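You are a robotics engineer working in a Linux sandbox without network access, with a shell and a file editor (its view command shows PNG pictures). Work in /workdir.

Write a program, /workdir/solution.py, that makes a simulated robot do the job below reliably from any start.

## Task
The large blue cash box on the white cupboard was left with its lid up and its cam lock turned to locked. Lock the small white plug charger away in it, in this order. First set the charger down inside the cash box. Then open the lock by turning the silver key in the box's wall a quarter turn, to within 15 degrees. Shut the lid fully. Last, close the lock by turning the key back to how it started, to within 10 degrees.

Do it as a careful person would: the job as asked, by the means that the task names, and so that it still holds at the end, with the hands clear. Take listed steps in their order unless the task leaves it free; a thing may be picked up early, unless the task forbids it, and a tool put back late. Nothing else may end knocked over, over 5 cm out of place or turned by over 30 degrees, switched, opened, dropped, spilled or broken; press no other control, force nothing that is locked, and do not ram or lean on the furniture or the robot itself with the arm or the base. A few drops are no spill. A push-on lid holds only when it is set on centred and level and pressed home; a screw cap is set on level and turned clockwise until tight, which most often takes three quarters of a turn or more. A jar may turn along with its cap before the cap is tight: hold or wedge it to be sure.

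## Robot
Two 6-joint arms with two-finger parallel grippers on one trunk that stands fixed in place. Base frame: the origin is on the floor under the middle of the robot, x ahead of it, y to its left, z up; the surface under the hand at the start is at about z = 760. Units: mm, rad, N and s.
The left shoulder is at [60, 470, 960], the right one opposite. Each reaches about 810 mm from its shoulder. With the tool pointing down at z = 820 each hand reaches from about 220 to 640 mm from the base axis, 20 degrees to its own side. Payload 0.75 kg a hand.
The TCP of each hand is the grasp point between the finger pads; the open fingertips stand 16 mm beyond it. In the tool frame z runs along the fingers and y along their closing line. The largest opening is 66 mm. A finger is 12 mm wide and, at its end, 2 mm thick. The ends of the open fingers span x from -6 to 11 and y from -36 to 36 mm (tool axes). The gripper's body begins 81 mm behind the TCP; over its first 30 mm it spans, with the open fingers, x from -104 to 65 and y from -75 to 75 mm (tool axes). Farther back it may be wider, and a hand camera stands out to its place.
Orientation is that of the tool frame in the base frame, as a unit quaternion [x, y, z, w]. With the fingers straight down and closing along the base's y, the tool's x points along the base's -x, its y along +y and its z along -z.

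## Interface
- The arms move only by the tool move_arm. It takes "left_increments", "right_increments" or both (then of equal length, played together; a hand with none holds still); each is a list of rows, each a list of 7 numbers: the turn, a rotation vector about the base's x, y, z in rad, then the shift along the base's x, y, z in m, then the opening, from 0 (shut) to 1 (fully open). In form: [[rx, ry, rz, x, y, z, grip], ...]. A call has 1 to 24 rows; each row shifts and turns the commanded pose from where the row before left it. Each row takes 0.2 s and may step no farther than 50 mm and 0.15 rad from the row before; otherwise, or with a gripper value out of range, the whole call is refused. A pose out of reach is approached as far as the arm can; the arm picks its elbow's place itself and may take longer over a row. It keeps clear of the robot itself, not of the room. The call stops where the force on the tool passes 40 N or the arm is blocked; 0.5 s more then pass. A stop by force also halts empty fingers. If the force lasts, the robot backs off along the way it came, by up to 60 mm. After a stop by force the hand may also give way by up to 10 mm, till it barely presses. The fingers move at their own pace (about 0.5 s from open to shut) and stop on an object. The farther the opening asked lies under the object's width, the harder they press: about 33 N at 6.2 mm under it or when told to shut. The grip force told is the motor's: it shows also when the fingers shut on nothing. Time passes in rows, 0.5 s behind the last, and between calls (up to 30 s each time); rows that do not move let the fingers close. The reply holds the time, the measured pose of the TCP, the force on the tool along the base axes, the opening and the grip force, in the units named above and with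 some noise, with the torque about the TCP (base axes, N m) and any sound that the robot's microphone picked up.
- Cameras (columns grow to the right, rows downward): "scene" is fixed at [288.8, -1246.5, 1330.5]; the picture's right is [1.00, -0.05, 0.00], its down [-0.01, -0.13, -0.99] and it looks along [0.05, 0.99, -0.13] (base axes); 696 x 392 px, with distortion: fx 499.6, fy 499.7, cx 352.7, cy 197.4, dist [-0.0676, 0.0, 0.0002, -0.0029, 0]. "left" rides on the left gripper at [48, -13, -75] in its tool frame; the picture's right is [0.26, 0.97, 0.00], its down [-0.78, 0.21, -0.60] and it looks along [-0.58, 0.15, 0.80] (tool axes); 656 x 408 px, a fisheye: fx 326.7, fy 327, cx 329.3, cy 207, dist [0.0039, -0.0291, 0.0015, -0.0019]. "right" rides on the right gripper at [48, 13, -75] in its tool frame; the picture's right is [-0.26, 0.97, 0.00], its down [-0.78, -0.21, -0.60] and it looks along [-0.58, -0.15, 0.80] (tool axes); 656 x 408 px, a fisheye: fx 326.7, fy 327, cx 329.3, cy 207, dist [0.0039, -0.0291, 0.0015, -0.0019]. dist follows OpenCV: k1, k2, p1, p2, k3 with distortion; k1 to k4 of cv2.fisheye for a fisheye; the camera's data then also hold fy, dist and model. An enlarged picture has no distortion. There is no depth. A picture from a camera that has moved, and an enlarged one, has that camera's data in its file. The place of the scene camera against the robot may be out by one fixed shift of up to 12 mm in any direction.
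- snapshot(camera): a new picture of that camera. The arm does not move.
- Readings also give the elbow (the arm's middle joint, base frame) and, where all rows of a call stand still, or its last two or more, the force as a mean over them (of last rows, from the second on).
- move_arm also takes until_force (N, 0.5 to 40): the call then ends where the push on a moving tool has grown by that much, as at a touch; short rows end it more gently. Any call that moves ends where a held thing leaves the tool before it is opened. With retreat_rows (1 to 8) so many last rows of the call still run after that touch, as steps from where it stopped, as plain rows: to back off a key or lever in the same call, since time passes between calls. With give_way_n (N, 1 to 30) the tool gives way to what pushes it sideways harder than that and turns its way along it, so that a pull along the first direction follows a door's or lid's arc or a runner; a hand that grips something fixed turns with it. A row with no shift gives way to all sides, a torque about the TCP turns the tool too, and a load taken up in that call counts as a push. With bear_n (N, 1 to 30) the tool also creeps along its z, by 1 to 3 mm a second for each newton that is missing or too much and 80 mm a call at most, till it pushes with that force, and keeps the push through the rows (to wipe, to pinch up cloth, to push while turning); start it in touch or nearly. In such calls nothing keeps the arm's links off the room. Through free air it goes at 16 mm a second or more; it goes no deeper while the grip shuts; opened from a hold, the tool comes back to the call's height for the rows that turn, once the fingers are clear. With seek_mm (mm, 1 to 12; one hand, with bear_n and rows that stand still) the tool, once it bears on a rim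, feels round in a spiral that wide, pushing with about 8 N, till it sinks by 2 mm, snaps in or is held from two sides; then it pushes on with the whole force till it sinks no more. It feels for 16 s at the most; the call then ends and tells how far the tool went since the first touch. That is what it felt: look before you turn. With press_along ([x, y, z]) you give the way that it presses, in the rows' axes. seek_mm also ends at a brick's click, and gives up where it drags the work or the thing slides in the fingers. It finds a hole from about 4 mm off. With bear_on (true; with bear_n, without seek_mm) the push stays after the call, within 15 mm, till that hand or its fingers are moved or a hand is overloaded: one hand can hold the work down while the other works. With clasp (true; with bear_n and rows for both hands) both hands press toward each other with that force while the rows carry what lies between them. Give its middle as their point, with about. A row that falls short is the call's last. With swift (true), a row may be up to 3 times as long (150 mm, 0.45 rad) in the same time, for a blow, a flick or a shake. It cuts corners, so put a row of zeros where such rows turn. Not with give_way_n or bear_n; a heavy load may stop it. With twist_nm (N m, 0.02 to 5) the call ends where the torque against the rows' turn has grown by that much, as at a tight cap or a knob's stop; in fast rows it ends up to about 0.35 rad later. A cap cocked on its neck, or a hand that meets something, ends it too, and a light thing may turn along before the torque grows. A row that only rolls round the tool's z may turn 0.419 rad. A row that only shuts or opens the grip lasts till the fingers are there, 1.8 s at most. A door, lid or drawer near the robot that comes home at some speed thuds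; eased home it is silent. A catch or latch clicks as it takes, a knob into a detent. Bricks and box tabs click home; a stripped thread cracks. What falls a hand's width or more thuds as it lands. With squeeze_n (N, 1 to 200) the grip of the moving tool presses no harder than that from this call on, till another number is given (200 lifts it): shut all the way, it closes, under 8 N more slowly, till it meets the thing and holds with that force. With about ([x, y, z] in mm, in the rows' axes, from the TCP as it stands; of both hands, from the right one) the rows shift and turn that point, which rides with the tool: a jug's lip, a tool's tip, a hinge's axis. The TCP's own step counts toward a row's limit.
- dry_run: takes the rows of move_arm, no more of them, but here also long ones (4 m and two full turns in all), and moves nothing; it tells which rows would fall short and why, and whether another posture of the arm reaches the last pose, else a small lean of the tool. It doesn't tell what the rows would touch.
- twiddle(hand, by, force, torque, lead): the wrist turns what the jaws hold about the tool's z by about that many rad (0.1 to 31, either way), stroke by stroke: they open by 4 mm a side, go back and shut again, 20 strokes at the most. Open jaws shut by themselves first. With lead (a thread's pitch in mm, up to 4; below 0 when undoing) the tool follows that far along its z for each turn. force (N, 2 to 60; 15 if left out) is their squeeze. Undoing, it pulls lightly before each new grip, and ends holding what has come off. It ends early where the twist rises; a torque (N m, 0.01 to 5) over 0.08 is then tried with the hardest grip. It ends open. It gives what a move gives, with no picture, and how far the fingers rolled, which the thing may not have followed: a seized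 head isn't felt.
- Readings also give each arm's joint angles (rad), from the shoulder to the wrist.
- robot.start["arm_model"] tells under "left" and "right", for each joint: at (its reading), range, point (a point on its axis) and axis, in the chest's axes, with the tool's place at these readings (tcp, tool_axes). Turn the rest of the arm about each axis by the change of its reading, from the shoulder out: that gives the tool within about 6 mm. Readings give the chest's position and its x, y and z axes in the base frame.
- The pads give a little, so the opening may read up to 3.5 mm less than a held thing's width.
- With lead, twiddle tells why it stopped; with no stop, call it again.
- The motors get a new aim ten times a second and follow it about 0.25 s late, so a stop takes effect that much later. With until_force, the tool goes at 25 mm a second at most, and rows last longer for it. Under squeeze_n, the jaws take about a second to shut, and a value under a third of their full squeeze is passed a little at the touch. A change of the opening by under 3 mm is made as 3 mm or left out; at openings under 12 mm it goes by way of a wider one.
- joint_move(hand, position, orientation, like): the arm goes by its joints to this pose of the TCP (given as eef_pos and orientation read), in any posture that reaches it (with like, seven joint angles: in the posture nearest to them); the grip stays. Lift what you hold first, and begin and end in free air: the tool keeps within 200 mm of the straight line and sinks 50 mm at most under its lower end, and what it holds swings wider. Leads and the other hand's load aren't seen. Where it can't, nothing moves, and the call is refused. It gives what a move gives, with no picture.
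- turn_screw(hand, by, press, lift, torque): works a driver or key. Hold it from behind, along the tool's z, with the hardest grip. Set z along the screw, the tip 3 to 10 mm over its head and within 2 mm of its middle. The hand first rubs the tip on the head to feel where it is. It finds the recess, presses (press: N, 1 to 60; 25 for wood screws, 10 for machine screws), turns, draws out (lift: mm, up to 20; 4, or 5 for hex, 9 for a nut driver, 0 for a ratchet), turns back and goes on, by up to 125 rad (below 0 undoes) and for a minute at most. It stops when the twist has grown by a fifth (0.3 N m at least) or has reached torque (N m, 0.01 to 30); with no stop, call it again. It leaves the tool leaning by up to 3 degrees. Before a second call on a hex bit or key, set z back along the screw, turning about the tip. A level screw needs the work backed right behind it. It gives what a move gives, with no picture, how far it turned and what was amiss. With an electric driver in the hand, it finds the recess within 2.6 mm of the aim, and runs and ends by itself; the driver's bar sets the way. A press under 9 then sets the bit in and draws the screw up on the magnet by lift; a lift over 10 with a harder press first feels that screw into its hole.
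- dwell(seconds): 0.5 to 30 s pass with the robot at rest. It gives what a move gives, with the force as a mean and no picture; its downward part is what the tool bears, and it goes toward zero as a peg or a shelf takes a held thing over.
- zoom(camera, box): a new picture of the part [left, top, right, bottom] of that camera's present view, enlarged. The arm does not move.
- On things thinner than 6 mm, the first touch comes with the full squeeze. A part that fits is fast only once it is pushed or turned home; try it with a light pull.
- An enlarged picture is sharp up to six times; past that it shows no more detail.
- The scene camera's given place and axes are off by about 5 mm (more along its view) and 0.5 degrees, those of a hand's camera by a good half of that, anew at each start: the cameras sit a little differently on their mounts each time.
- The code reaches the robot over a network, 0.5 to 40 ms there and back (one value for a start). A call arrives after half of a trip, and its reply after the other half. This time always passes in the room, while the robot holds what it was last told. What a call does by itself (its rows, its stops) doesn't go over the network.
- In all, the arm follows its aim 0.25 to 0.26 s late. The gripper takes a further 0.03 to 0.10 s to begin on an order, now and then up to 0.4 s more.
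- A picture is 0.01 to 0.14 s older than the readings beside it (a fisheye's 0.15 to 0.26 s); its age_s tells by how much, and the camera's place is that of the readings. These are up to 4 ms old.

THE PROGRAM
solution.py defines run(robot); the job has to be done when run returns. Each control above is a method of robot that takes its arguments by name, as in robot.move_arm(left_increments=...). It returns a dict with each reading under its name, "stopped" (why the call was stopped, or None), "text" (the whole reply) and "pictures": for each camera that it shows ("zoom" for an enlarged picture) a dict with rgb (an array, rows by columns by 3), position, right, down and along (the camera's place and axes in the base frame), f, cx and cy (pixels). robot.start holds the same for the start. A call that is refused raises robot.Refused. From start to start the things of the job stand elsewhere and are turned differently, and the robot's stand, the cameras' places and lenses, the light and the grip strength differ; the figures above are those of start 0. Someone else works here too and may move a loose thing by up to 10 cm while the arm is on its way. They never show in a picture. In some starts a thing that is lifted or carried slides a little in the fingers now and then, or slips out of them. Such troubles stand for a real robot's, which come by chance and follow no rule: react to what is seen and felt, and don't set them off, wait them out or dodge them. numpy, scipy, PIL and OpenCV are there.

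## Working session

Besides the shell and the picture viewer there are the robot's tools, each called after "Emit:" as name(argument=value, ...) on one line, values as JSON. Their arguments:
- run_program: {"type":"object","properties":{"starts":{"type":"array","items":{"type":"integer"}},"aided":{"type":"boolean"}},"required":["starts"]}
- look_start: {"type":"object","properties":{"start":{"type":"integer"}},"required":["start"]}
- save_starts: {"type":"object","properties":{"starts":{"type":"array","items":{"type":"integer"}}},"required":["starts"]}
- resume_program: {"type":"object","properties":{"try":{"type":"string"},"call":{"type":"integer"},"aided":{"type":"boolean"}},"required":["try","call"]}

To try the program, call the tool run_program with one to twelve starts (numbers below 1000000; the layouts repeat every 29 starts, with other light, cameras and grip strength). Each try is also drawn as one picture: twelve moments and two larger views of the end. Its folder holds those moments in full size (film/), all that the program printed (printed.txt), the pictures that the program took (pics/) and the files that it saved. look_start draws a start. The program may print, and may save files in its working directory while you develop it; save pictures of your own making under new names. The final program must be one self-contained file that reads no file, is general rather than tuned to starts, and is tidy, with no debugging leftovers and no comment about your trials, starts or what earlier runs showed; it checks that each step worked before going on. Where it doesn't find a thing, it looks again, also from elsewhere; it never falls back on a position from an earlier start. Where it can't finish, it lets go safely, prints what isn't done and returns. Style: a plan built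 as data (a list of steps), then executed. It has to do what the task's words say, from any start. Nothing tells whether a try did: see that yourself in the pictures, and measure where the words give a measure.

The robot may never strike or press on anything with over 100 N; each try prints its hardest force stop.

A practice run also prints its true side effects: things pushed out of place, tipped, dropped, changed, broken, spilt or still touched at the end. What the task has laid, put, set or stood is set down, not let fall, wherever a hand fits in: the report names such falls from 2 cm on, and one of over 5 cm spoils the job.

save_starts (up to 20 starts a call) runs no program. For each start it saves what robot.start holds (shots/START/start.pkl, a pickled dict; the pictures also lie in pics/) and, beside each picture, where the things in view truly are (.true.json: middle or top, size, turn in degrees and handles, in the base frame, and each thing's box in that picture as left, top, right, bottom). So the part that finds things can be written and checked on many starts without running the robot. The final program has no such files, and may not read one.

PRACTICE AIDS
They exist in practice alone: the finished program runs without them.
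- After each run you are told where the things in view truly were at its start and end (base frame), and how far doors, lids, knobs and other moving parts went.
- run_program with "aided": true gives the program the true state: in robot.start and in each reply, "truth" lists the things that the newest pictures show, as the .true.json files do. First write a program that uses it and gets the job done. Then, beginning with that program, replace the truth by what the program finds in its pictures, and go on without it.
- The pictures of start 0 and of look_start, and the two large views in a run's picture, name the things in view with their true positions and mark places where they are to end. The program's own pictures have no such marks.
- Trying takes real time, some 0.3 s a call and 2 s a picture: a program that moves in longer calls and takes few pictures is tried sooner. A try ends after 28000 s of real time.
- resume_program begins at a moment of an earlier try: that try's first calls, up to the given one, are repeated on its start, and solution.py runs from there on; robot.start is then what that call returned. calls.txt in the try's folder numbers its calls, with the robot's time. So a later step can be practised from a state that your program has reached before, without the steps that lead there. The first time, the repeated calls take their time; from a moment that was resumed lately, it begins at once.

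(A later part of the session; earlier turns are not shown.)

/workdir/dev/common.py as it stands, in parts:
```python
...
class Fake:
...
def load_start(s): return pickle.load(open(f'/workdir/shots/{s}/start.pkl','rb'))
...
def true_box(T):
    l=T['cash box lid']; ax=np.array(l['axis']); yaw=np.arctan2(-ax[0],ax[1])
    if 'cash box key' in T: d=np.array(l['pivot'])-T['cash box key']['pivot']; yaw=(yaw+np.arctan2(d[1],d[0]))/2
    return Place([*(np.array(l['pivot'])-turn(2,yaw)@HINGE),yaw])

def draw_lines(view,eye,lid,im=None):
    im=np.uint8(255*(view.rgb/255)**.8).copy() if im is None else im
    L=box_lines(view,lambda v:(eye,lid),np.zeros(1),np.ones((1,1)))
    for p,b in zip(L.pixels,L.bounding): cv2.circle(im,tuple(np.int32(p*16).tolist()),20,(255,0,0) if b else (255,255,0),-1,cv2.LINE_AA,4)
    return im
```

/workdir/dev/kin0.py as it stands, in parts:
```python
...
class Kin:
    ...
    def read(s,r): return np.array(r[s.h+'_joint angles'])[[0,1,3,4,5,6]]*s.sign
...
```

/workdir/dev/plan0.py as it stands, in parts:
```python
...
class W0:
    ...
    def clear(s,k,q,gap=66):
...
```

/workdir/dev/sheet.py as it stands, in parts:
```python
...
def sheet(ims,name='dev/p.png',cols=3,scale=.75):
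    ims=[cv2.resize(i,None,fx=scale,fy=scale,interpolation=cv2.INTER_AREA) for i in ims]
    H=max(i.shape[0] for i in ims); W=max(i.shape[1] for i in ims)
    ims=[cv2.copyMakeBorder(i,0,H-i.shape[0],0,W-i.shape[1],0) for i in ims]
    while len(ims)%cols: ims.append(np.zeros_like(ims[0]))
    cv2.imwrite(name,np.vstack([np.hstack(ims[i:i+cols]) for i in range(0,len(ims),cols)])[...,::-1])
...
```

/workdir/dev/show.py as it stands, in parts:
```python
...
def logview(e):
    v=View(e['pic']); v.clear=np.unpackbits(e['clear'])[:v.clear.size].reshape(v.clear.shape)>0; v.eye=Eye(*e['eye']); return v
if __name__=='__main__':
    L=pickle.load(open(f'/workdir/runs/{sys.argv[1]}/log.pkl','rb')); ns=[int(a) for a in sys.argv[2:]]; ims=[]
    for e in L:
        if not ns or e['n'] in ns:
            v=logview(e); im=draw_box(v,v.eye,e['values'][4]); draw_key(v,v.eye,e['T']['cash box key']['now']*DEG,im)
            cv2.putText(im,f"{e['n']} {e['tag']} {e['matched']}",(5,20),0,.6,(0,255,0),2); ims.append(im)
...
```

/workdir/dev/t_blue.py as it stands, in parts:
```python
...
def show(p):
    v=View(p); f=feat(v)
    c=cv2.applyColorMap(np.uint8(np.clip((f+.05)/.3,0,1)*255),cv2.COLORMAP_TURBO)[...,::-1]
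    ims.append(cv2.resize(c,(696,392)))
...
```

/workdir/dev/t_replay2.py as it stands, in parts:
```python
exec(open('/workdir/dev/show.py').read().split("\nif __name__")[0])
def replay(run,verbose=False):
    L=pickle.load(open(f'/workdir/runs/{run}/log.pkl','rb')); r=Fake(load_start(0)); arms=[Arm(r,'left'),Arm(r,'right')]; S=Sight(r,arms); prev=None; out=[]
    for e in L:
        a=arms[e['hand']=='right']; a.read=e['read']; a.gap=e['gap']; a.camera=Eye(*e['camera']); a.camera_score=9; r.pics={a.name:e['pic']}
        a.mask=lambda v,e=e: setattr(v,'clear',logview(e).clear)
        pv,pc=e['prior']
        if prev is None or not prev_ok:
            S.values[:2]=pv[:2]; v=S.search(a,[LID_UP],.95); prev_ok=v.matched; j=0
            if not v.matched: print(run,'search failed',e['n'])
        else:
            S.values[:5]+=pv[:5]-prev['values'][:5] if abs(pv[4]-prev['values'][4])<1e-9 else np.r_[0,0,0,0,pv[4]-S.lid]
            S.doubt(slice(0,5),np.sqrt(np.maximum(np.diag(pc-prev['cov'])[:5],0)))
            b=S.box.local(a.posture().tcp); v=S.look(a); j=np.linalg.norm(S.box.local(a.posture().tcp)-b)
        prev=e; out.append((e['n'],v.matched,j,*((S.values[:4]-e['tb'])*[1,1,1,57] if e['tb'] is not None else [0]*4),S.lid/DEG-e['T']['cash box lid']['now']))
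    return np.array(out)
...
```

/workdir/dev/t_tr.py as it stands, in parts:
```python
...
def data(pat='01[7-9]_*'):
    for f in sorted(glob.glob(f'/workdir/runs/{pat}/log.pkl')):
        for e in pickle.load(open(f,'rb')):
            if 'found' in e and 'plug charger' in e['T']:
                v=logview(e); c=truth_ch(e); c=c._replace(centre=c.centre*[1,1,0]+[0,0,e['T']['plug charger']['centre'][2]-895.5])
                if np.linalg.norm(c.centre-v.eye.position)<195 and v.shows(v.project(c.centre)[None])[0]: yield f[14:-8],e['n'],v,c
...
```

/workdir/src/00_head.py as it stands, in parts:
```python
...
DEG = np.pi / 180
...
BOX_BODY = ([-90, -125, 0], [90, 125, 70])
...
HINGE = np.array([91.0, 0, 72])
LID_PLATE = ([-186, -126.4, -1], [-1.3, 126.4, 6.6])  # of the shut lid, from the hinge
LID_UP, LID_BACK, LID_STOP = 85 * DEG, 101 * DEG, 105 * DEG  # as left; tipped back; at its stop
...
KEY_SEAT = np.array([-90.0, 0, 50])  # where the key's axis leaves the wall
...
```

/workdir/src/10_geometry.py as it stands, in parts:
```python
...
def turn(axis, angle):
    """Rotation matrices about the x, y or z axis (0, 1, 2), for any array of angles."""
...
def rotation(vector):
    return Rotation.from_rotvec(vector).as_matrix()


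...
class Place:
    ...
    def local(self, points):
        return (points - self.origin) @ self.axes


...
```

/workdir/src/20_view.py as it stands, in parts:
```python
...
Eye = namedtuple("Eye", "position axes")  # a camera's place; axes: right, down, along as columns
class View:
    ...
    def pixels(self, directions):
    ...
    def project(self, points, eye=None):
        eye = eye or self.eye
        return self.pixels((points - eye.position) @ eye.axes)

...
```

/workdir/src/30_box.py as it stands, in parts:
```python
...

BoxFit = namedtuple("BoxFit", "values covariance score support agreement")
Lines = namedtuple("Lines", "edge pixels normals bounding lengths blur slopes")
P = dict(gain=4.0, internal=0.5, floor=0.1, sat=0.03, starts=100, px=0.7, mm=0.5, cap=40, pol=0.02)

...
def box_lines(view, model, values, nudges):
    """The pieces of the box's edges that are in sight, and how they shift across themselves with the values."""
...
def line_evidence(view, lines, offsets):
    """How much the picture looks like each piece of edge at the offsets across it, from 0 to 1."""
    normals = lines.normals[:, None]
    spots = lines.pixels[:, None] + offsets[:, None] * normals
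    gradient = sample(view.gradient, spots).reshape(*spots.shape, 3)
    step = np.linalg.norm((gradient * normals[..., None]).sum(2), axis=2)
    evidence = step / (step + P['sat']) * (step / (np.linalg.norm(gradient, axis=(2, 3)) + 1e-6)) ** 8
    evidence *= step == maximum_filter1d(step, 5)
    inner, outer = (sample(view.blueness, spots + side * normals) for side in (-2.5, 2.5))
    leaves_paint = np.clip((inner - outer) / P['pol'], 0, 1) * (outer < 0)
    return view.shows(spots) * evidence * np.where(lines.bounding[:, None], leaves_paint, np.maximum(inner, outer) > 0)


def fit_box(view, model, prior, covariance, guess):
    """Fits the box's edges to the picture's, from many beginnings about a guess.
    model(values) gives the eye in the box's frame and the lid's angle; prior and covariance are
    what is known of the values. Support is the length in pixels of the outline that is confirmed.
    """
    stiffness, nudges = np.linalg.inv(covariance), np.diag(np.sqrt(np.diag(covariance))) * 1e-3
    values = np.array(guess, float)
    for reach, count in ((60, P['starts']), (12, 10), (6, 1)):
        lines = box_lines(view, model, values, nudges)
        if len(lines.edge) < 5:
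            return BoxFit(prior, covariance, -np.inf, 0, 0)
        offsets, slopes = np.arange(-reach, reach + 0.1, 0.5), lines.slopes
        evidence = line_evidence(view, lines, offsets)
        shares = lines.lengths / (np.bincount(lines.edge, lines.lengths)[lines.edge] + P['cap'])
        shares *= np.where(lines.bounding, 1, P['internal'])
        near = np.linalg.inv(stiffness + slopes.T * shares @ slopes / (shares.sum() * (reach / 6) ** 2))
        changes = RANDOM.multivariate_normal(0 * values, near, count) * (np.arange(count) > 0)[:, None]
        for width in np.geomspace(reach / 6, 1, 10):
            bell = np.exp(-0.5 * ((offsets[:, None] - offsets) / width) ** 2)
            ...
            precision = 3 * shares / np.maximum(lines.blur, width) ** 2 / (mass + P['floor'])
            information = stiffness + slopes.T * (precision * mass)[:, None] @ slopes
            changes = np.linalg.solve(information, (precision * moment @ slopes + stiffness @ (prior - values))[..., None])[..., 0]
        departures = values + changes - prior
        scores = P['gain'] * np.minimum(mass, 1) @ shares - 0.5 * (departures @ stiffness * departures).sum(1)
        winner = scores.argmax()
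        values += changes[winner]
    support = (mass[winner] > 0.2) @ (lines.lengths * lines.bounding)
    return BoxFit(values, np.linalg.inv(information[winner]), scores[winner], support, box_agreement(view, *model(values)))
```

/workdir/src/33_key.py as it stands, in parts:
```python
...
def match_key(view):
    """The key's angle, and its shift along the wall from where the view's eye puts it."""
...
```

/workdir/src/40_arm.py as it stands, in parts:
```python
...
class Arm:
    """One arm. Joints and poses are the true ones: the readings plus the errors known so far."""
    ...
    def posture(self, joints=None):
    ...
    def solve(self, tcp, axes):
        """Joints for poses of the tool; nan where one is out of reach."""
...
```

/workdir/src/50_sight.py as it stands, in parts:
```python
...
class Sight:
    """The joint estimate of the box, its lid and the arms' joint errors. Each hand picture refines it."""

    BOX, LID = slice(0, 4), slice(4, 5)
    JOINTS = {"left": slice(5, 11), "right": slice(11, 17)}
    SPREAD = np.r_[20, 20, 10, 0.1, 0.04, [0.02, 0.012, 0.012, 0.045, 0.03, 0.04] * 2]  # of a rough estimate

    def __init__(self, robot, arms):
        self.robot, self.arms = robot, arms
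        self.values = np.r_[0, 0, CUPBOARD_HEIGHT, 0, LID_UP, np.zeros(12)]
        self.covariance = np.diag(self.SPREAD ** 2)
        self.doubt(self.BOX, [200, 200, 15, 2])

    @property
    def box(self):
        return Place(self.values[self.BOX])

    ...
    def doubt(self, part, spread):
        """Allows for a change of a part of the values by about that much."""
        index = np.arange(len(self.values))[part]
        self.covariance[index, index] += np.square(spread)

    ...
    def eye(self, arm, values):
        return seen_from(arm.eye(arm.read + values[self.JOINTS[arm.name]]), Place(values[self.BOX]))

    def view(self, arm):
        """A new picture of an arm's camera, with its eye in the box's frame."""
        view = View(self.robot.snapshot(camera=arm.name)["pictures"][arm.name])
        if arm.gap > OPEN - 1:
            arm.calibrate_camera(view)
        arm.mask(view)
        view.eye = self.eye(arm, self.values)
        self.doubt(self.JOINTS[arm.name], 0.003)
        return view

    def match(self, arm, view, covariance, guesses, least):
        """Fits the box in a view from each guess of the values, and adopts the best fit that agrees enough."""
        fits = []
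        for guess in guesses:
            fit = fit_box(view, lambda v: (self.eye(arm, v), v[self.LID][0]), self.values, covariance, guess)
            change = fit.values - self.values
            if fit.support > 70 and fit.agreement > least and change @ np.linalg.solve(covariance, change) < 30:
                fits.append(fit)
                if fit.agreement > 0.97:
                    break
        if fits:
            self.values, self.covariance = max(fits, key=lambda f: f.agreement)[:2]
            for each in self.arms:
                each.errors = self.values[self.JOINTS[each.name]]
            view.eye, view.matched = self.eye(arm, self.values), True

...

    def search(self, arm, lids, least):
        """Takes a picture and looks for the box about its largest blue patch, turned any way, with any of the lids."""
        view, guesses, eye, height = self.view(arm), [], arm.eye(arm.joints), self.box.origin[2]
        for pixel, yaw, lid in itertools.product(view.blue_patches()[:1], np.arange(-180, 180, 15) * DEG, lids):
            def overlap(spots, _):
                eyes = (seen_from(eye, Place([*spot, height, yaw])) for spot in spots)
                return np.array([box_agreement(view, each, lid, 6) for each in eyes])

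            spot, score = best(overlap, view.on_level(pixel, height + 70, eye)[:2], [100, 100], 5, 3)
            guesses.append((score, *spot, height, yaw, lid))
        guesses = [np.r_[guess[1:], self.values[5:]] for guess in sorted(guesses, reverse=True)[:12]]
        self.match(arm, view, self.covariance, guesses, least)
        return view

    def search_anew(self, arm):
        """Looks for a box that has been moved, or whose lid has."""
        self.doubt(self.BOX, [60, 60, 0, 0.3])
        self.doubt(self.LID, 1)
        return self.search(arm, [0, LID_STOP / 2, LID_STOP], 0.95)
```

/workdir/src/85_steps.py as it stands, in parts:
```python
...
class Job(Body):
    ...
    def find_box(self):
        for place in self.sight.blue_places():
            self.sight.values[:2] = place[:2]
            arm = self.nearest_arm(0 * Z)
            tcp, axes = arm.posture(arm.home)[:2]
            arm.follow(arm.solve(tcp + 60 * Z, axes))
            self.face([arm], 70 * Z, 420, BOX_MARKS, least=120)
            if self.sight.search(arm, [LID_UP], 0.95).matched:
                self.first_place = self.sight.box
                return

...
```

View /workdir/dev/p.png

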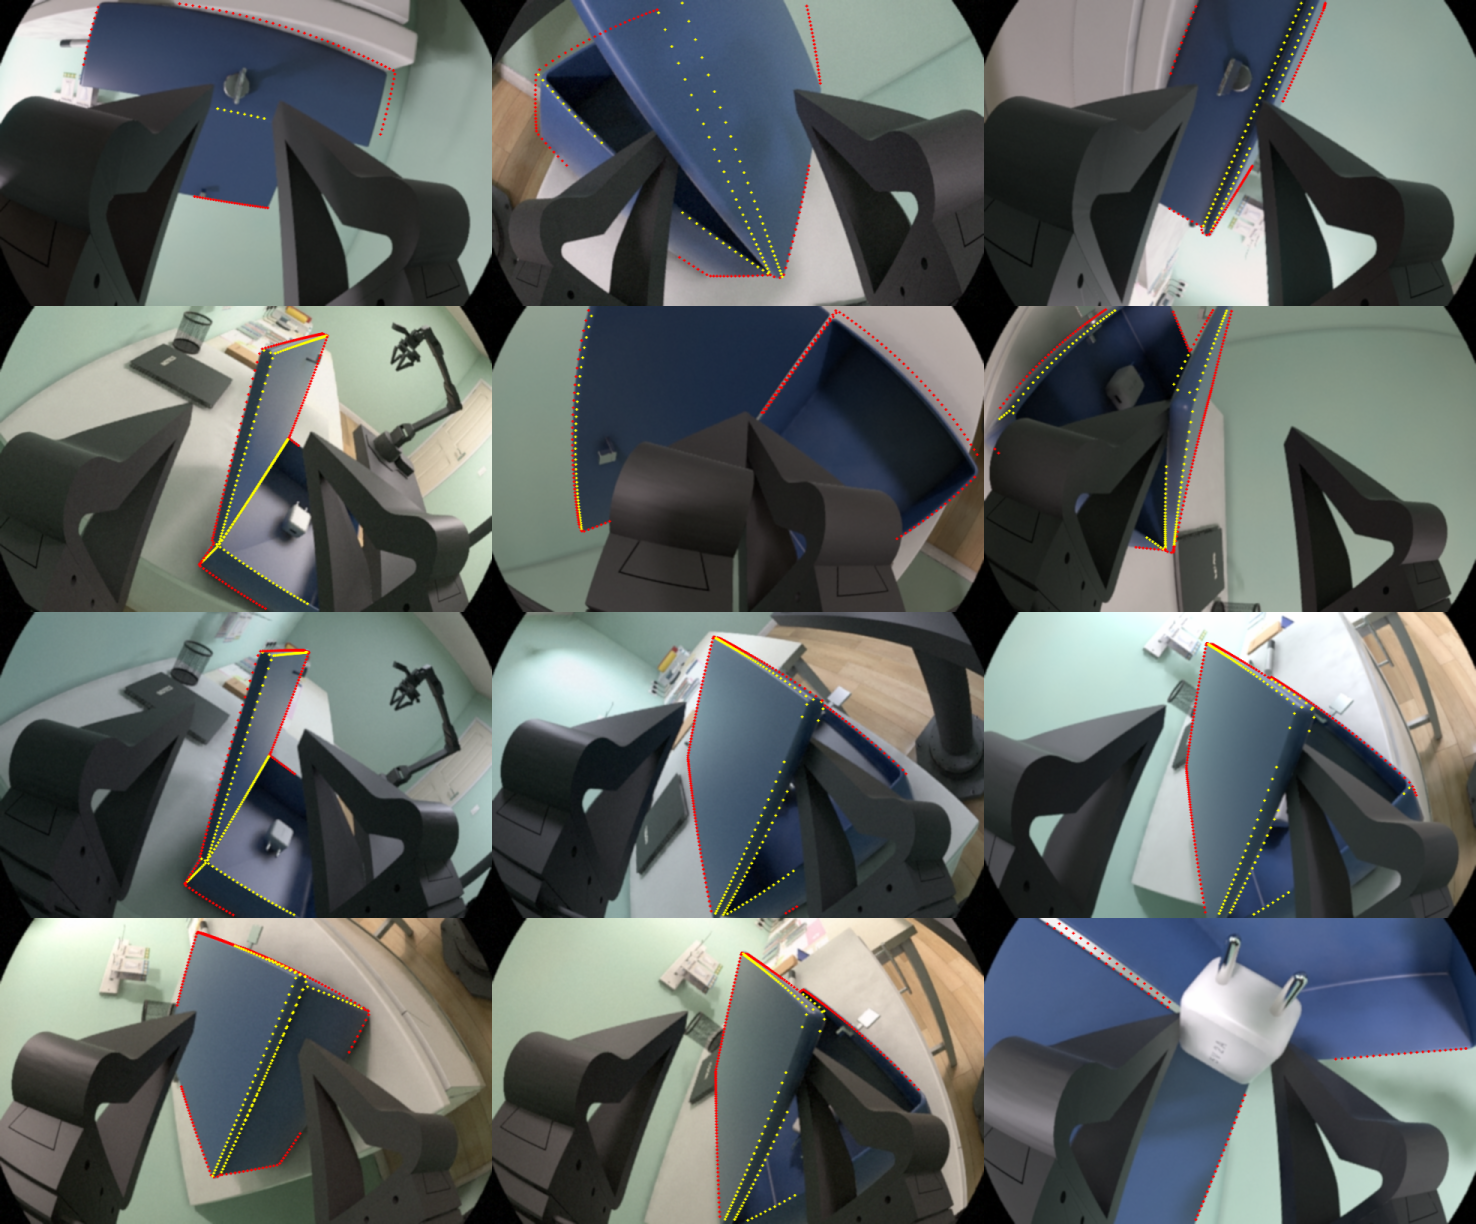

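```bash
cd /workdir && python3 - <<'E'
p='src/30_box.py'; s=open(p).read()
s=s.replace('"values covariance score support agreement"','"values covariance score support share agreement"').replace("-np.inf, 0, 0)","-np.inf, 0, 0, 0)")
s=s.replace("scores[winner], support, box_agreement","scores[winner], support, support / (lines.lengths @ lines.bounding + 1), box_agreement")
s=s.replace("gain=4.0","gain=10.0, walk=0.003, slacks=((0,0),(0.3,3),(1,8))")
open(p,'w').write(s)
p='src/50_sight.py'; s=open(p).read()
old=s[s.index("    def match("):s.index("    def search(")]
new='''    def fit(self, arm, view, covariance, guess):
        return fit_box(view, lambda v: (self.eye(arm, v), v[self.LID][0]), self.values, covariance, guess)

    def adopt(self, arm, view, fits):
        """Takes over the best of the fits, if the picture bears it out."""
        fit = view.fit = max(fits, key=lambda each: each.score, default=None)
        if fit and fit.support > 150 and fit.share > 0.5 and fit.agreement > 0.65:
            self.values, self.covariance = fit.values, fit.covariance
            for each in self.arms:
                each.errors = self.values[self.JOINTS[each.name]]
            view.eye, view.matched = self.eye(arm, self.values), True
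        return view

    def look(self, arm):
        """Takes a picture and refines the estimate; the more a fit departs from that, the better it has to be."""
        view, fits = self.view(arm), []
        for slack, handicap in P['slacks']:
            fit = self.fit(arm, view, self.covariance + np.diag((slack * self.SPREAD) ** 2), self.values)
            fits.append(fit._replace(score=fit.score - handicap))
        view.level = int(np.argmax([f.score for f in fits]))
        return self.adopt(arm, view, fits)

'''
s=s.replace(old,new)
s=s.replace("""        self.match(arm, view, self.covariance, guesses, least)
        return view
""","""        return self.adopt(arm, view, [self.fit(arm, view, self.covariance, guess) for guess in guesses])
""").replace("def search(self, arm, lids, least)","def search(self, arm, lids)").replace("LID_STOP], 0.95)","LID_STOP])").replace("0.003)\n        return view","P['walk'])\n        return view")
s=s.replace("np.r_[20, 20, 10, 0.1, 0.04,","np.r_[20, 20, 0, 0.1, 0.1,").replace("[200, 200, 15, 2]","[200, 200, 18, 2]").replace("self.doubt(self.BOX, [200","self.doubt(self.BOX, [200")
open(p,'w').write(s)
p='src/85_steps.py'; s=open(p).read(); s=s.replace("[LID_UP], 0.95)","[LID_UP])"); open(p,'w').write(s)
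E
cat > dev/t_rp.py <<'E'
exec(open('/workdir/dev/show.py').read().split("\nif __name__")[0])
from multiprocessing import Pool
def replay(run,keep=()):
    L=pickle.load(open(f'/workdir/runs/{run}/log.pkl','rb')); r=Fake(load_start(0)); arms=[Arm(r,'left'),Arm(r,'right')]; S=Sight(r,arms); prev=None; out=[]; ims=[]
    for e in L:
        a=arms[e['hand']=='right']; a.read=e['read']; a.gap=e['gap']; a.camera=Eye(*e['camera']); a.camera_score=9; r.pics={a.name:e['pic']}
        a.mask=lambda v,e=e: setattr(v,'clear',logview(e).clear)
        pv,pc=e['prior']
        if prev is None or not ok:
            S.values[:2]=pv[:2]; v=S.search(a,[LID_UP]); ok=v.matched; j=0; v.level=0
            if not ok: print(run,'search failed',e['n'])
        else:
            if abs(pv[4]-prev['values'][4])>1e-9: S.values[4]=pv[4]
            S.values[:4]+=pv[:4]-prev['values'][:4]
            S.doubt(slice(0,5),np.sqrt(np.maximum(np.diag(pc-prev['cov'])[:5],0)))
            b=S.box.local(a.posture().tcp); v=S.look(a); j=np.linalg.norm(S.box.local(a.posture().tcp)-b)
        prev=e; ks=[np.nan]*3; f=v.fit
        if e['tag'][:4] in('open','clos') and np.linalg.norm(v.eye.position-KEY_SEAT)<200 and v.matched:
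            k=match_key(v)
            if k.score>.25: ks=[*k.shift[1:],k.angle/DEG-e['T']['cash box key']['now']]
        out.append((e['n'],v.matched,v.level,j,f.support,f.share,f.agreement,*((S.values[:4]-e['tb'])*[1,1,1,57] if e['tb'] is not None else [0]*4),S.lid/DEG-e['T']['cash box lid']['now'],*ks))
        if e['n'] in keep:
            im=draw_lines(v,S.eye(a,f.values),f.values[4]); cv2.putText(im,f"{run} {e['n']} {v.matched} {f.support:.0f} {f.share:.2f} {f.agreement:.2f}",(5,20),0,.6,(0,255,0),2); ims.append(im)
    return ims if keep else np.array(out)
def job(a):
    P.update(a[1]); return replay(a[0])
def runs(pat): return [f[14:-8] for f in sorted(glob.glob(f'/workdir/runs/{pat}/log.pkl'))]
if __name__=='__main__':
  if ':' in sys.argv[1] and 'dict' not in sys.argv[1]:
    sheet(sum([replay(a.split(':')[0],eval('['+a.split(':')[1]+']')) for a in sys.argv[1:]],[]),cols=3,scale=.75); sys.exit()
  R=runs(sys.argv[2]); P0=dict(P); cv2.setNumThreads(1)
  for kw in eval(sys.argv[1]):
    with Pool(2) as p: O=p.map(job,[(r,{**P0,**kw}) for r in R],1)
    if len(sys.argv)>3:
      for r,o in zip(R,O): print(r,'un',o[o[:,1]==0,0].astype(int),'lvl',[(int(n),int(l),round(j)) for n,m,l,j in o[o[:,2]*o[:,1]>0,:4]],'lid',[(int(x[0]),round(x[11])) for x in o if x[1] and abs(x[11])>2],o[-1,7:11].round())
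    pickle.dump((R,O),open('/workdir/dev/rp.pkl','wb'))
    A=np.vstack([o[3:] for o in O]); M=A[A[:,1]>0]
    print(kw,'un',int((A[:,1]==0).sum()),'/',len(A),'lv',np.bincount(M[:,2].astype(int)),'jump',np.percentile(M[:,3],[50,90,99]),'box',np.percentile(np.abs(M[:,7:11]),90,axis=0),'lid',np.percentile(np.abs(M[:,11]),[90,99]),'key',np.nanpercentile(np.abs(M[:,12:]),[90,99],axis=0).ravel(),flush=True)
E
export OMP_NUM_THREADS=1 OPENBLAS_NUM_THREADS=1; time python3 dev/t_rp.py "[dict()]" '01[7-9]_*' v
```

```text
017_start0 un [] lvl [(22, 1, 3), (41, 1, 1), (56, 1, 5), (71, 1, 5), (77, 1, 3), (87, 1, 4)] lid [] [ 3. -2. -1.  0.]
017_start1 un [] lvl [(42, 1, 4), (83, 1, 3)] lid [] [16. -0. -2.  0.]
017_start10 un [ 35  37  58  64  70  72  85  91  97 109 122 128] lvl [(11, 1, 6), (19, 1, 5), (45, 1, 5), (67, 1, 3), (105, 1, 4), (115, 1, 6)] lid [] [ 7.  4.  0. -0.]
017_start8 un [139] lvl [(14, 1, 7), (68, 1, 12), (98, 1, 10), (105, 1, 14), (109, 1, 10), (120, 1, 8), (131, 1, 8), (141, 1, 10), (156, 1, 9)] lid [(30, 3)] [ 6.  8. -6.  1.]
018_start10 un [30 50 52 62] lvl [(19, 1, 5), (25, 1, 4), (41, 1, 4)] lid [] [ 3.  5.  1. -0.]
018_start14 un [28 41 49] lvl [(22, 1, 5), (31, 1, 6), (39, 1, 4), (68, 1, 4), (80, 1, 3), (92, 1, 1), (112, 1, 4), (114, 1, 3), (122, 2, 8)] lid [] [ 5.  8. -3.  1.]
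018_start3 un [30 32] lvl [(12, 1, 7), (21, 1, 5)] lid [] [10.  6.  0. -0.]
018_start4 un [] lvl [(12, 1, 8), (20, 1, 6), (33, 1, 2), (41, 1, 3), (56, 1, 7), (68, 1, 5)] lid [] [12. -1. -1. -0.]
018_start5 un [30 32] lvl [(43, 2, 17), (48, 1, 9), (60, 1, 4), (92, 1, 4), (103, 1, 2)] lid [] [ 4. -4. -2. -1.]
018_start8 un [26 43 45] lvl [(12, 1, 6), (30, 1, 13)] lid [] [ 4.  3. -6.  1.]
019_start12 un [49 51] lvl [(8, 1, 39), (11, 1, 13), (24, 1, 7), (26, 1, 12), (57, 1, 6), (68, 1, 11), (82, 1, 8), (91, 1, 7), (96, 1, 6)] lid [(13, -2), (15, -2), (17, -2), (19, -2), (21, -2)] [ 3.  6. -0. -0.]
019_start18 un [] lvl [(12, 1, 10), (21, 1, 6), (57, 1, 4), (63, 1, 3), (75, 1, 1)] lid [(18, -2)] [-2.  6. -2.  1.]
019_start19 un [24 26] lvl [(42, 1, 3), (63, 1, 5)] lid [] [ 8.  1. -0.  0.]
019_start22 un [25] lvl [(37, 1, 9), (63, 1, 12), (71, 1, 4), (79, 1, 6), (113, 1, 6), (115, 1, 4), (147, 1, 3)] lid [(71, 10)] [ 14. -12.  -1.  -1.]
019_start26 un [30 32] lvl [(24, 1, 6), (44, 1, 7), (64, 1, 5), (70, 1, 4)] lid [] [ 6.  2. -1.  0.]
019_start27 un [] lvl [(24, 1, 3), (29, 1, 5), (45, 1, 4), (63, 1, 7), (76, 1, 3)] lid [] [ 7.  5. -0.  0.]
019_start3 un [30] lvl [(14, 1, 1), (26, 1, 10), (35, 1, 7), (43, 1, 9)] lid [] [11. -1. -2.  1.]
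019_start8 un [] lvl [(12, 1, 6), (30, 1, 11), (77, 1, 8), (88, 1, 8), (90, 1, 5), (108, 1, 6), (110, 1, 6), (127, 1, 9), (129, 1, 6), (140, 1, 11)] lid [] [ 4.  0. -7.  1.]
{} un 35 / 541 lv [419  85   2] jump [ 1.47  5.98 11.97] box [13.25  9.8   5.8   1.32] lid [1.11 2.26] key [1.84 1.21 2.06 2.57 1.57 3.71]
real	1m45.729s
user	3m11.357s
sys	0m3.180s
```

```bash
cd /workdir && python3 - <<'E'
p='src/50_sight.py'; s=open(p).read()
s=s.replace('''    SPREAD = np.r_[20, 20, 0, 0.1, 0.1, [0.02, 0.012, 0.012, 0.045, 0.03, 0.04] * 2]  # of a rough estimate
''','''    FLEX = slice(17, 23)  # further errors of the arm at work, which hold only near its present posture
''')
s=s.replace('''np.zeros(12)]
        self.covariance = np.diag(self.SPREAD ** 2)
        self.doubt(self.BOX, [200, 200, 18, 2])
''','''np.zeros(18)]
        self.covariance = np.diag(np.r_[200, 200, 18, 2, 0.04, [0.02, 0.012, 0.012, 0.045, 0.03, 0.04] * 2, [0.01] * 6] ** 2)
        self.last_posture = np.zeros(6)
''')
s=s.replace("arm.eye(arm.read + values[self.JOINTS[arm.name]])","arm.eye(arm.read + values[self.JOINTS[arm.name]] + values[self.FLEX])")
s=s.replace('''        view.eye = self.eye(arm, self.values)
        self.doubt(self.JOINTS[arm.name], P['walk'])
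''','''        kept = np.ones(len(self.values))
        kept[self.FLEX] = P['k0'] * np.exp(-np.linalg.norm(arm.read - self.last_posture) / P['len'])
        self.values, self.covariance, self.last_posture = kept * self.values, np.outer(kept, kept) * self.covariance, arm.read
        self.doubt(self.FLEX, np.multiply(P['flex'], np.sqrt(1 - kept[self.FLEX] ** 2)))
        self.doubt(self.JOINTS[arm.name], P['walk'])
        arm.errors = self.values[self.JOINTS[arm.name]] + self.values[self.FLEX]
        view.eye = self.eye(arm, self.values)
''')
s=s.replace('''                each.errors = self.values[self.JOINTS[each.name]]
''','''                each.errors = self.values[self.JOINTS[each.name]] + (each is arm) * self.values[self.FLEX]
''')
s=s.replace("np.diag((slack * self.SPREAD) ** 2)","np.diag((slack * np.r_[20, 20, 0, 0.1, 0.1, [0] * 12, [0.02] * 6]) ** 2)")
open(p,'w').write(s)
p='src/30_box.py'; s=open(p).read()
s=s.replace("walk=0.003, slacks=((0,0),(0.3,3),(1,8))","walk=0.0, k0=0.95, len=1.5, flex=0.01, slacks=((0,0),(1,8))")
open(p,'w').write(s)
p='dev/t_rp.py'; s=open(p).read()
s=s.replace("b=S.box.local(a.posture().tcp); v=S.look(a);","b=S.box.local(a.posture().tcp); v=S.look(a);")
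s=s.replace("'key',np","'sc',M[:,15].mean().round(2),'key',np").replace("M[:,12:])","M[:,12:15])").replace(",*ks))",",*ks,f.score))")
open(p,'w').write(s)
E
export OMP_NUM_THREADS=1 OPENBLAS_NUM_THREADS=1; time python3 dev/t_rp.py "[dict(),dict(flex=.006),dict(flex=.015),dict(len=3),dict(k0=.85)]" '01[7-9]_*'
```

```text
{} un 33 / 541 lv [504   4] jump [ 1.69  5.26 10.47] box [11.65  9.28  3.9   1.28] lid [0.84 1.57] sc 32.54 key [2.44 1.17 1.74 7.72 2.9  3.6 ]
{'flex': 0.006} un 33 / 541 lv [495  13] jump [ 1.46  4.95 11.24] box [12.72  8.8   3.89  1.21] lid [0.92 1.6 ] sc 31.82 key [3.51 1.85 1.78 7.81 3.12 3.49]
{'flex': 0.015} un 33 / 541 lv [506   2] jump [ 1.83  5.79 11.6 ] box [10.49  9.07  4.11  1.33] lid [0.86 1.59] sc 32.98 key [2.09 1.08 1.73 2.99 1.22 3.5 ]
{'len': 3} un 33 / 541 lv [500   8] jump [ 1.72  5.35 10.6 ] box [12.39  9.01  4.    1.21] lid [0.84 1.53] sc 32.43 key [2.59 1.36 1.71 7.79 3.08 3.69]
{'k0': 0.85} un 33 / 541 lv [505   3] jump [ 1.72  5.1  10.24] box [10.69  9.39  3.73  1.4 ] lid [0.89 1.57] sc 32.74 key [1.98 1.19 1.71 2.95 1.48 3.6 ]
real	7m2.988s
user	12m43.653s
sys	0m14.259s
```

```bash
cd /workdir && sed -i 's/k0=0.95, len=1.5, flex=0.01,/k0=0.9, len=1.5, flex=0.014,/' src/30_box.py && cat > dev/t_dims.py <<'E'
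exec(open('/workdir/dev/t_rp.py').read().split("\nif __name__")[0])
names='bx0 by0 bz0 bx1 by1 bz1 lx0 ly0 lz0 lx1 ly1 lz1 hx hz'.split()
D0=np.r_[np.ravel(BOX_BODY),np.ravel(LID_PLATE),HINGE[[0,2]]]
def pcs(d,lid):
    def m(p,b,c): b=np.array(b,float); c=c.reshape(2,3); return c[0]+(p-b[0])/(b[1]-b[0])*(c[1]-c[0])
    return np.vstack([m(BODY_PIECES,BOX_BODY,d[:6]),m(LID_PIECES,LID_PLATE,d[6:12])@turn(1,lid).T+[d[12],0,d[13]]])
rows=[]
oa=Sight.adopt
def adopt(S,a,v,fits):
    oa(S,a,v,fits)
    if v.matched and v.fit.share>.7:
        eye,lid=v.eye,S.lid
        def model(x): return Eye(eye.position+x[:3],rotation(x[3:6])@eye.axes),lid+x[6]
        L=box_lines(v,model,np.zeros(7),np.diag([1e-2]*3+[1e-4]*4)); off=np.arange(-5,5.1,.5); E=line_evidence(v,L,off)
        allp=v.project(pcs(D0,lid),eye).mean(1); idx=np.abs(allp[None]-L.pixels[:,None]).sum(2).argmin(1)
        Jd=np.column_stack([((v.project(pcs(D0+.01*e,lid)[idx],eye).mean(1)-L.pixels)*L.normals).sum(1)/.01 for e in np.eye(14)])
        sh=L.lengths/(np.bincount(L.edge,L.lengths)[L.edge]+40); w=sh*(E.max(1)>.3)/L.blur**2; r=E@off/(E.sum(1)+1e-9)
        dist=np.linalg.norm(pcs(D0,lid)[idx].mean(1)-eye.position,axis=1)
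        rows.append((L.slopes,Jd,r,w,L.edge,L.bounding,dist/v.focal[0],lid,TL))
    return v
Sight.adopt=adopt
olv=logview
def logview(e):
    global TL; TL=e['T']['cash box lid']['now']*DEG; return olv(e)
def job(r): rows.clear(); replay(r); return list(rows)
cv2.setNumThreads(1)
with Pool(2) as p: R=sum(p.map(job,runs('01[7-9]_*'),1),[])
pickle.dump(R,open('dev/dims.pkl','wb')); 
for wi in (0,.5):
  d=np.zeros(14); X_=[np.zeros(7) for _ in R]
  for it in range(6):
    H=np.diag(1/np.array([1,.01,1,1,.01,1,1,1,1,1,1,1,.01,.01])**2); g=np.zeros(14); res=[]
    for k,(J,Jd,r,w,ed,b,sc,lid,tl) in enumerate(R):
        w=w*np.where(b,1,wi)/(1+((r-J@X_[k]-Jd@d)/1.5)**2); A=J.T*w@J+np.diag(1/np.array([10,10,10,.05,.05,.05,.002])**2); B=J.T*w@Jd; a=J.T*w@r+np.r_[[0]*6,(tl-lid)/.002**2]; Ai=np.linalg.inv(A)
        H+=Jd.T*w@Jd-B.T@Ai@B; g+=Jd.T*w@r-B.T@Ai@a; X_[k]=Ai@(a-B@d); res.append(np.column_stack([(r-J@X_[k]-Jd@d)*sc,w,ed,b]))
    d=np.linalg.solve(H,g)
  res=np.vstack(res); print(wi,{n:float(round(x,1)) for n,x in zip(names,D0+d)},'rms mm',np.sqrt(np.average(res[:,0]**2,weights=res[:,1])))
  print(' bounding',np.array([np.average(res[m,0],weights=res[m,1]+1e-9) if (m:=(res[:,2]==e)&(res[:,3]==1)).any() else 0 for e in range(24)]).round(1))
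E
export OMP_NUM_THREADS=1 OPENBLAS_NUM_THREADS=1; time python3 dev/t_dims.py
```

```text
0 {'bx0': -90.3, 'by0': -125.0, 'bz0': -0.6, 'bx1': 89.1, 'by1': 125.0, 'bz1': 69.7, 'lx0': -186.0, 'ly0': -127.0, 'lz0': 0.0, 'lx1': -2.1, 'ly1': 126.5, 'lz1': 5.8, 'hx': 91.0, 'hz': 72.0} rms mm 0.5440799312166182
 bounding [ 0.  -0.  -0.2 -0.3 -0.   0.  -0.  -0.2  0.  -0.   0.   0.   0.1 -0.1 -0.2  0.   0.1 -0.  -0.1 -0.   0.  -0.  -0.   0.1]
0.5 {'bx0': -90.7, 'by0': -125.0, 'bz0': -0.1, 'bx1': 88.7, 'by1': 125.0, 'bz1': 70.2, 'lx0': -186.4, 'ly0': -127.0, 'lz0': -0.5, 'lx1': -2.4, 'ly1': 126.3, 'lz1': 5.9, 'hx': 91.0, 'hz': 72.0} rms mm 0.6031581675152021
 bounding [-0.  -0.1 -0.2 -0.2 -0.   0.  -0.1 -0.2 -0.  -0.   0.   0.   0.1 -0.1 -0.3  0.1  0.1 -0.1 -0.2 -0.1 -0.  -0.1 -0.   0. ]
real	1m30.174s
user	2m42.423s
sys	0m3.049s
```

```bash
cd /workdir && sed -i 's/^LID_PLATE = .*/LID_PLATE = ([-186, -126.6, -0.3], [-2.2, 126.6, 5.9])  # of the shut lid, from the hinge/; s/^BOX_BODY = .*/BOX_BODY = ([-90.3, -125, 0], [89, 125, 70])/' src/00_head.py; export OMP_NUM_THREADS=1 OPENBLAS_NUM_THREADS=1; python3 dev/t_rp.py "[dict()]" '01[6-9]_*'; python3 - <<'E'
import pickle,numpy as np
np.set_printoptions(linewidth=200,suppress=True,precision=2)
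R,O=pickle.load(open('/workdir/dev/rp.pkl','rb'))
A=[(r,x) for r,o in zip(R,O) for x in o]
M=np.array([x for r,x in A if x[1]]); print('matched pct support/share/agree',np.percentile(M[:,4:7],[0,1,5,50],axis=0).T.ravel())
print('low share'); [print(r,x[[0,2,3,4,5,6,11]]) for r,x in sorted([a for a in A if a[1][1]],key=lambda a:a[1][5])[:6]]
print('rejected'); [print(r,x[[0,2,3,4,5,6,11]]) for r,x in sorted([a for a in A if not a[1][1]],key=lambda a:-a[1][4])[:6]]
print('loose'); [print(r,x[[0,2,3,4,5,6,11]]) for r,x in A if x[1] and x[2]]
print('key'); [print(r,x[[0,2,3,4,5,6,11,12,13,14]]) for r,x in A if np.abs(x[12:15]).max()>3.5]
print('lid'); [print(r,x[[0,2,3,4,5,6,11]]) for r,x in A if abs(x[11])>2 and x[1]]
E
```

```text
{} un 35 / 724 lv [684   5] jump [ 1.7   5.84 18.32] box [9.68 8.42 3.86 1.29] lid [0.68 1.44] sc 35.08 key [1.76 1.11 1.65 2.97 1.28 3.24]
matched pct support/share/agree [164.51 211.67 354.01 669.03   0.52   0.55   0.64   0.94   0.7    0.9    0.94   0.99]
low share
017_start8 [141.     0.     0.88 453.64   0.52   0.98   0.05]
017_start8 [127.     0.     0.72 412.77   0.53   0.99   0.06]
016_start7 [ 17.     0.     5.77 486.16   0.53   0.99  -0.02]
017_start8 [154.     0.     0.76 453.     0.54   0.99   0.05]
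017_start8 [ 66.     0.     1.08 447.95   0.54   0.98  -0.26]
017_start8 [ 47.     0.     1.11 448.93   0.54   0.98  -0.92]
rejected
017_start1 [ 87.     0.     0.24 457.03   0.41   0.96   0.24]
017_start1 [ 89.     0.     0.15 413.02   0.42   0.96   0.24]
017_start8 [139.     0.     0.06 303.01   0.45   0.99   0.06]
018_start10 [ 62.     0.     0.35 122.09   0.99   0.99   0.28]
017_start10 [ 91.     0.     2.11 117.31   0.94   0.82   0.44]
018_start14 [ 49.     0.     0.6  114.12   0.9    0.99  -0.47]
loose
016_start23 [ 59.     1.     7.63 538.14   0.98   0.99  -1.11]
016_start37 [ 58.     1.     1.44 554.21   1.     0.99   0.19]
018_start5 [ 43.     1.    29.66 828.35   1.     0.98  -0.19]
019_start12 [100.     1.     1.68 728.85   0.9    0.99  -0.05]
019_start27 [ 83.     1.     4.38 677.03   0.93   0.98  -0.15]
key
017_start1 [ 77.     0.     0.92 410.69   0.72   0.97   0.23   0.15   0.25  -3.53]
017_start1 [112.     0.     0.61 438.38   0.66   0.97   0.29   0.61   0.25  -4.2 ]
019_start27 [ 83.     1.     4.38 677.03   0.93   0.98  -0.15   4.41   0.12  -1.29]
lid
017_start8 [ 30.     0.     2.27 889.18   0.85   0.99   2.48]
019_start18 [ 18.     0.     1.76 921.41   0.94   0.99  -3.86]
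019_start18 [ 21.     0.     8.93 722.8    0.72   0.99  -2.71]
019_start22 [ 71.     0.     4.55 470.05   0.63   0.94  11.97]
```

```bash
cd /workdir && export OMP_NUM_THREADS=1 OPENBLAS_NUM_THREADS=1; python3 dev/t_rp.py 017_start8:30,47,139 016_start7:17 017_start1:77,87 019_start18:18,21 019_start22:71 019_start27:83 016_start23:59 019_start12:100
```

```text
(no output)
```

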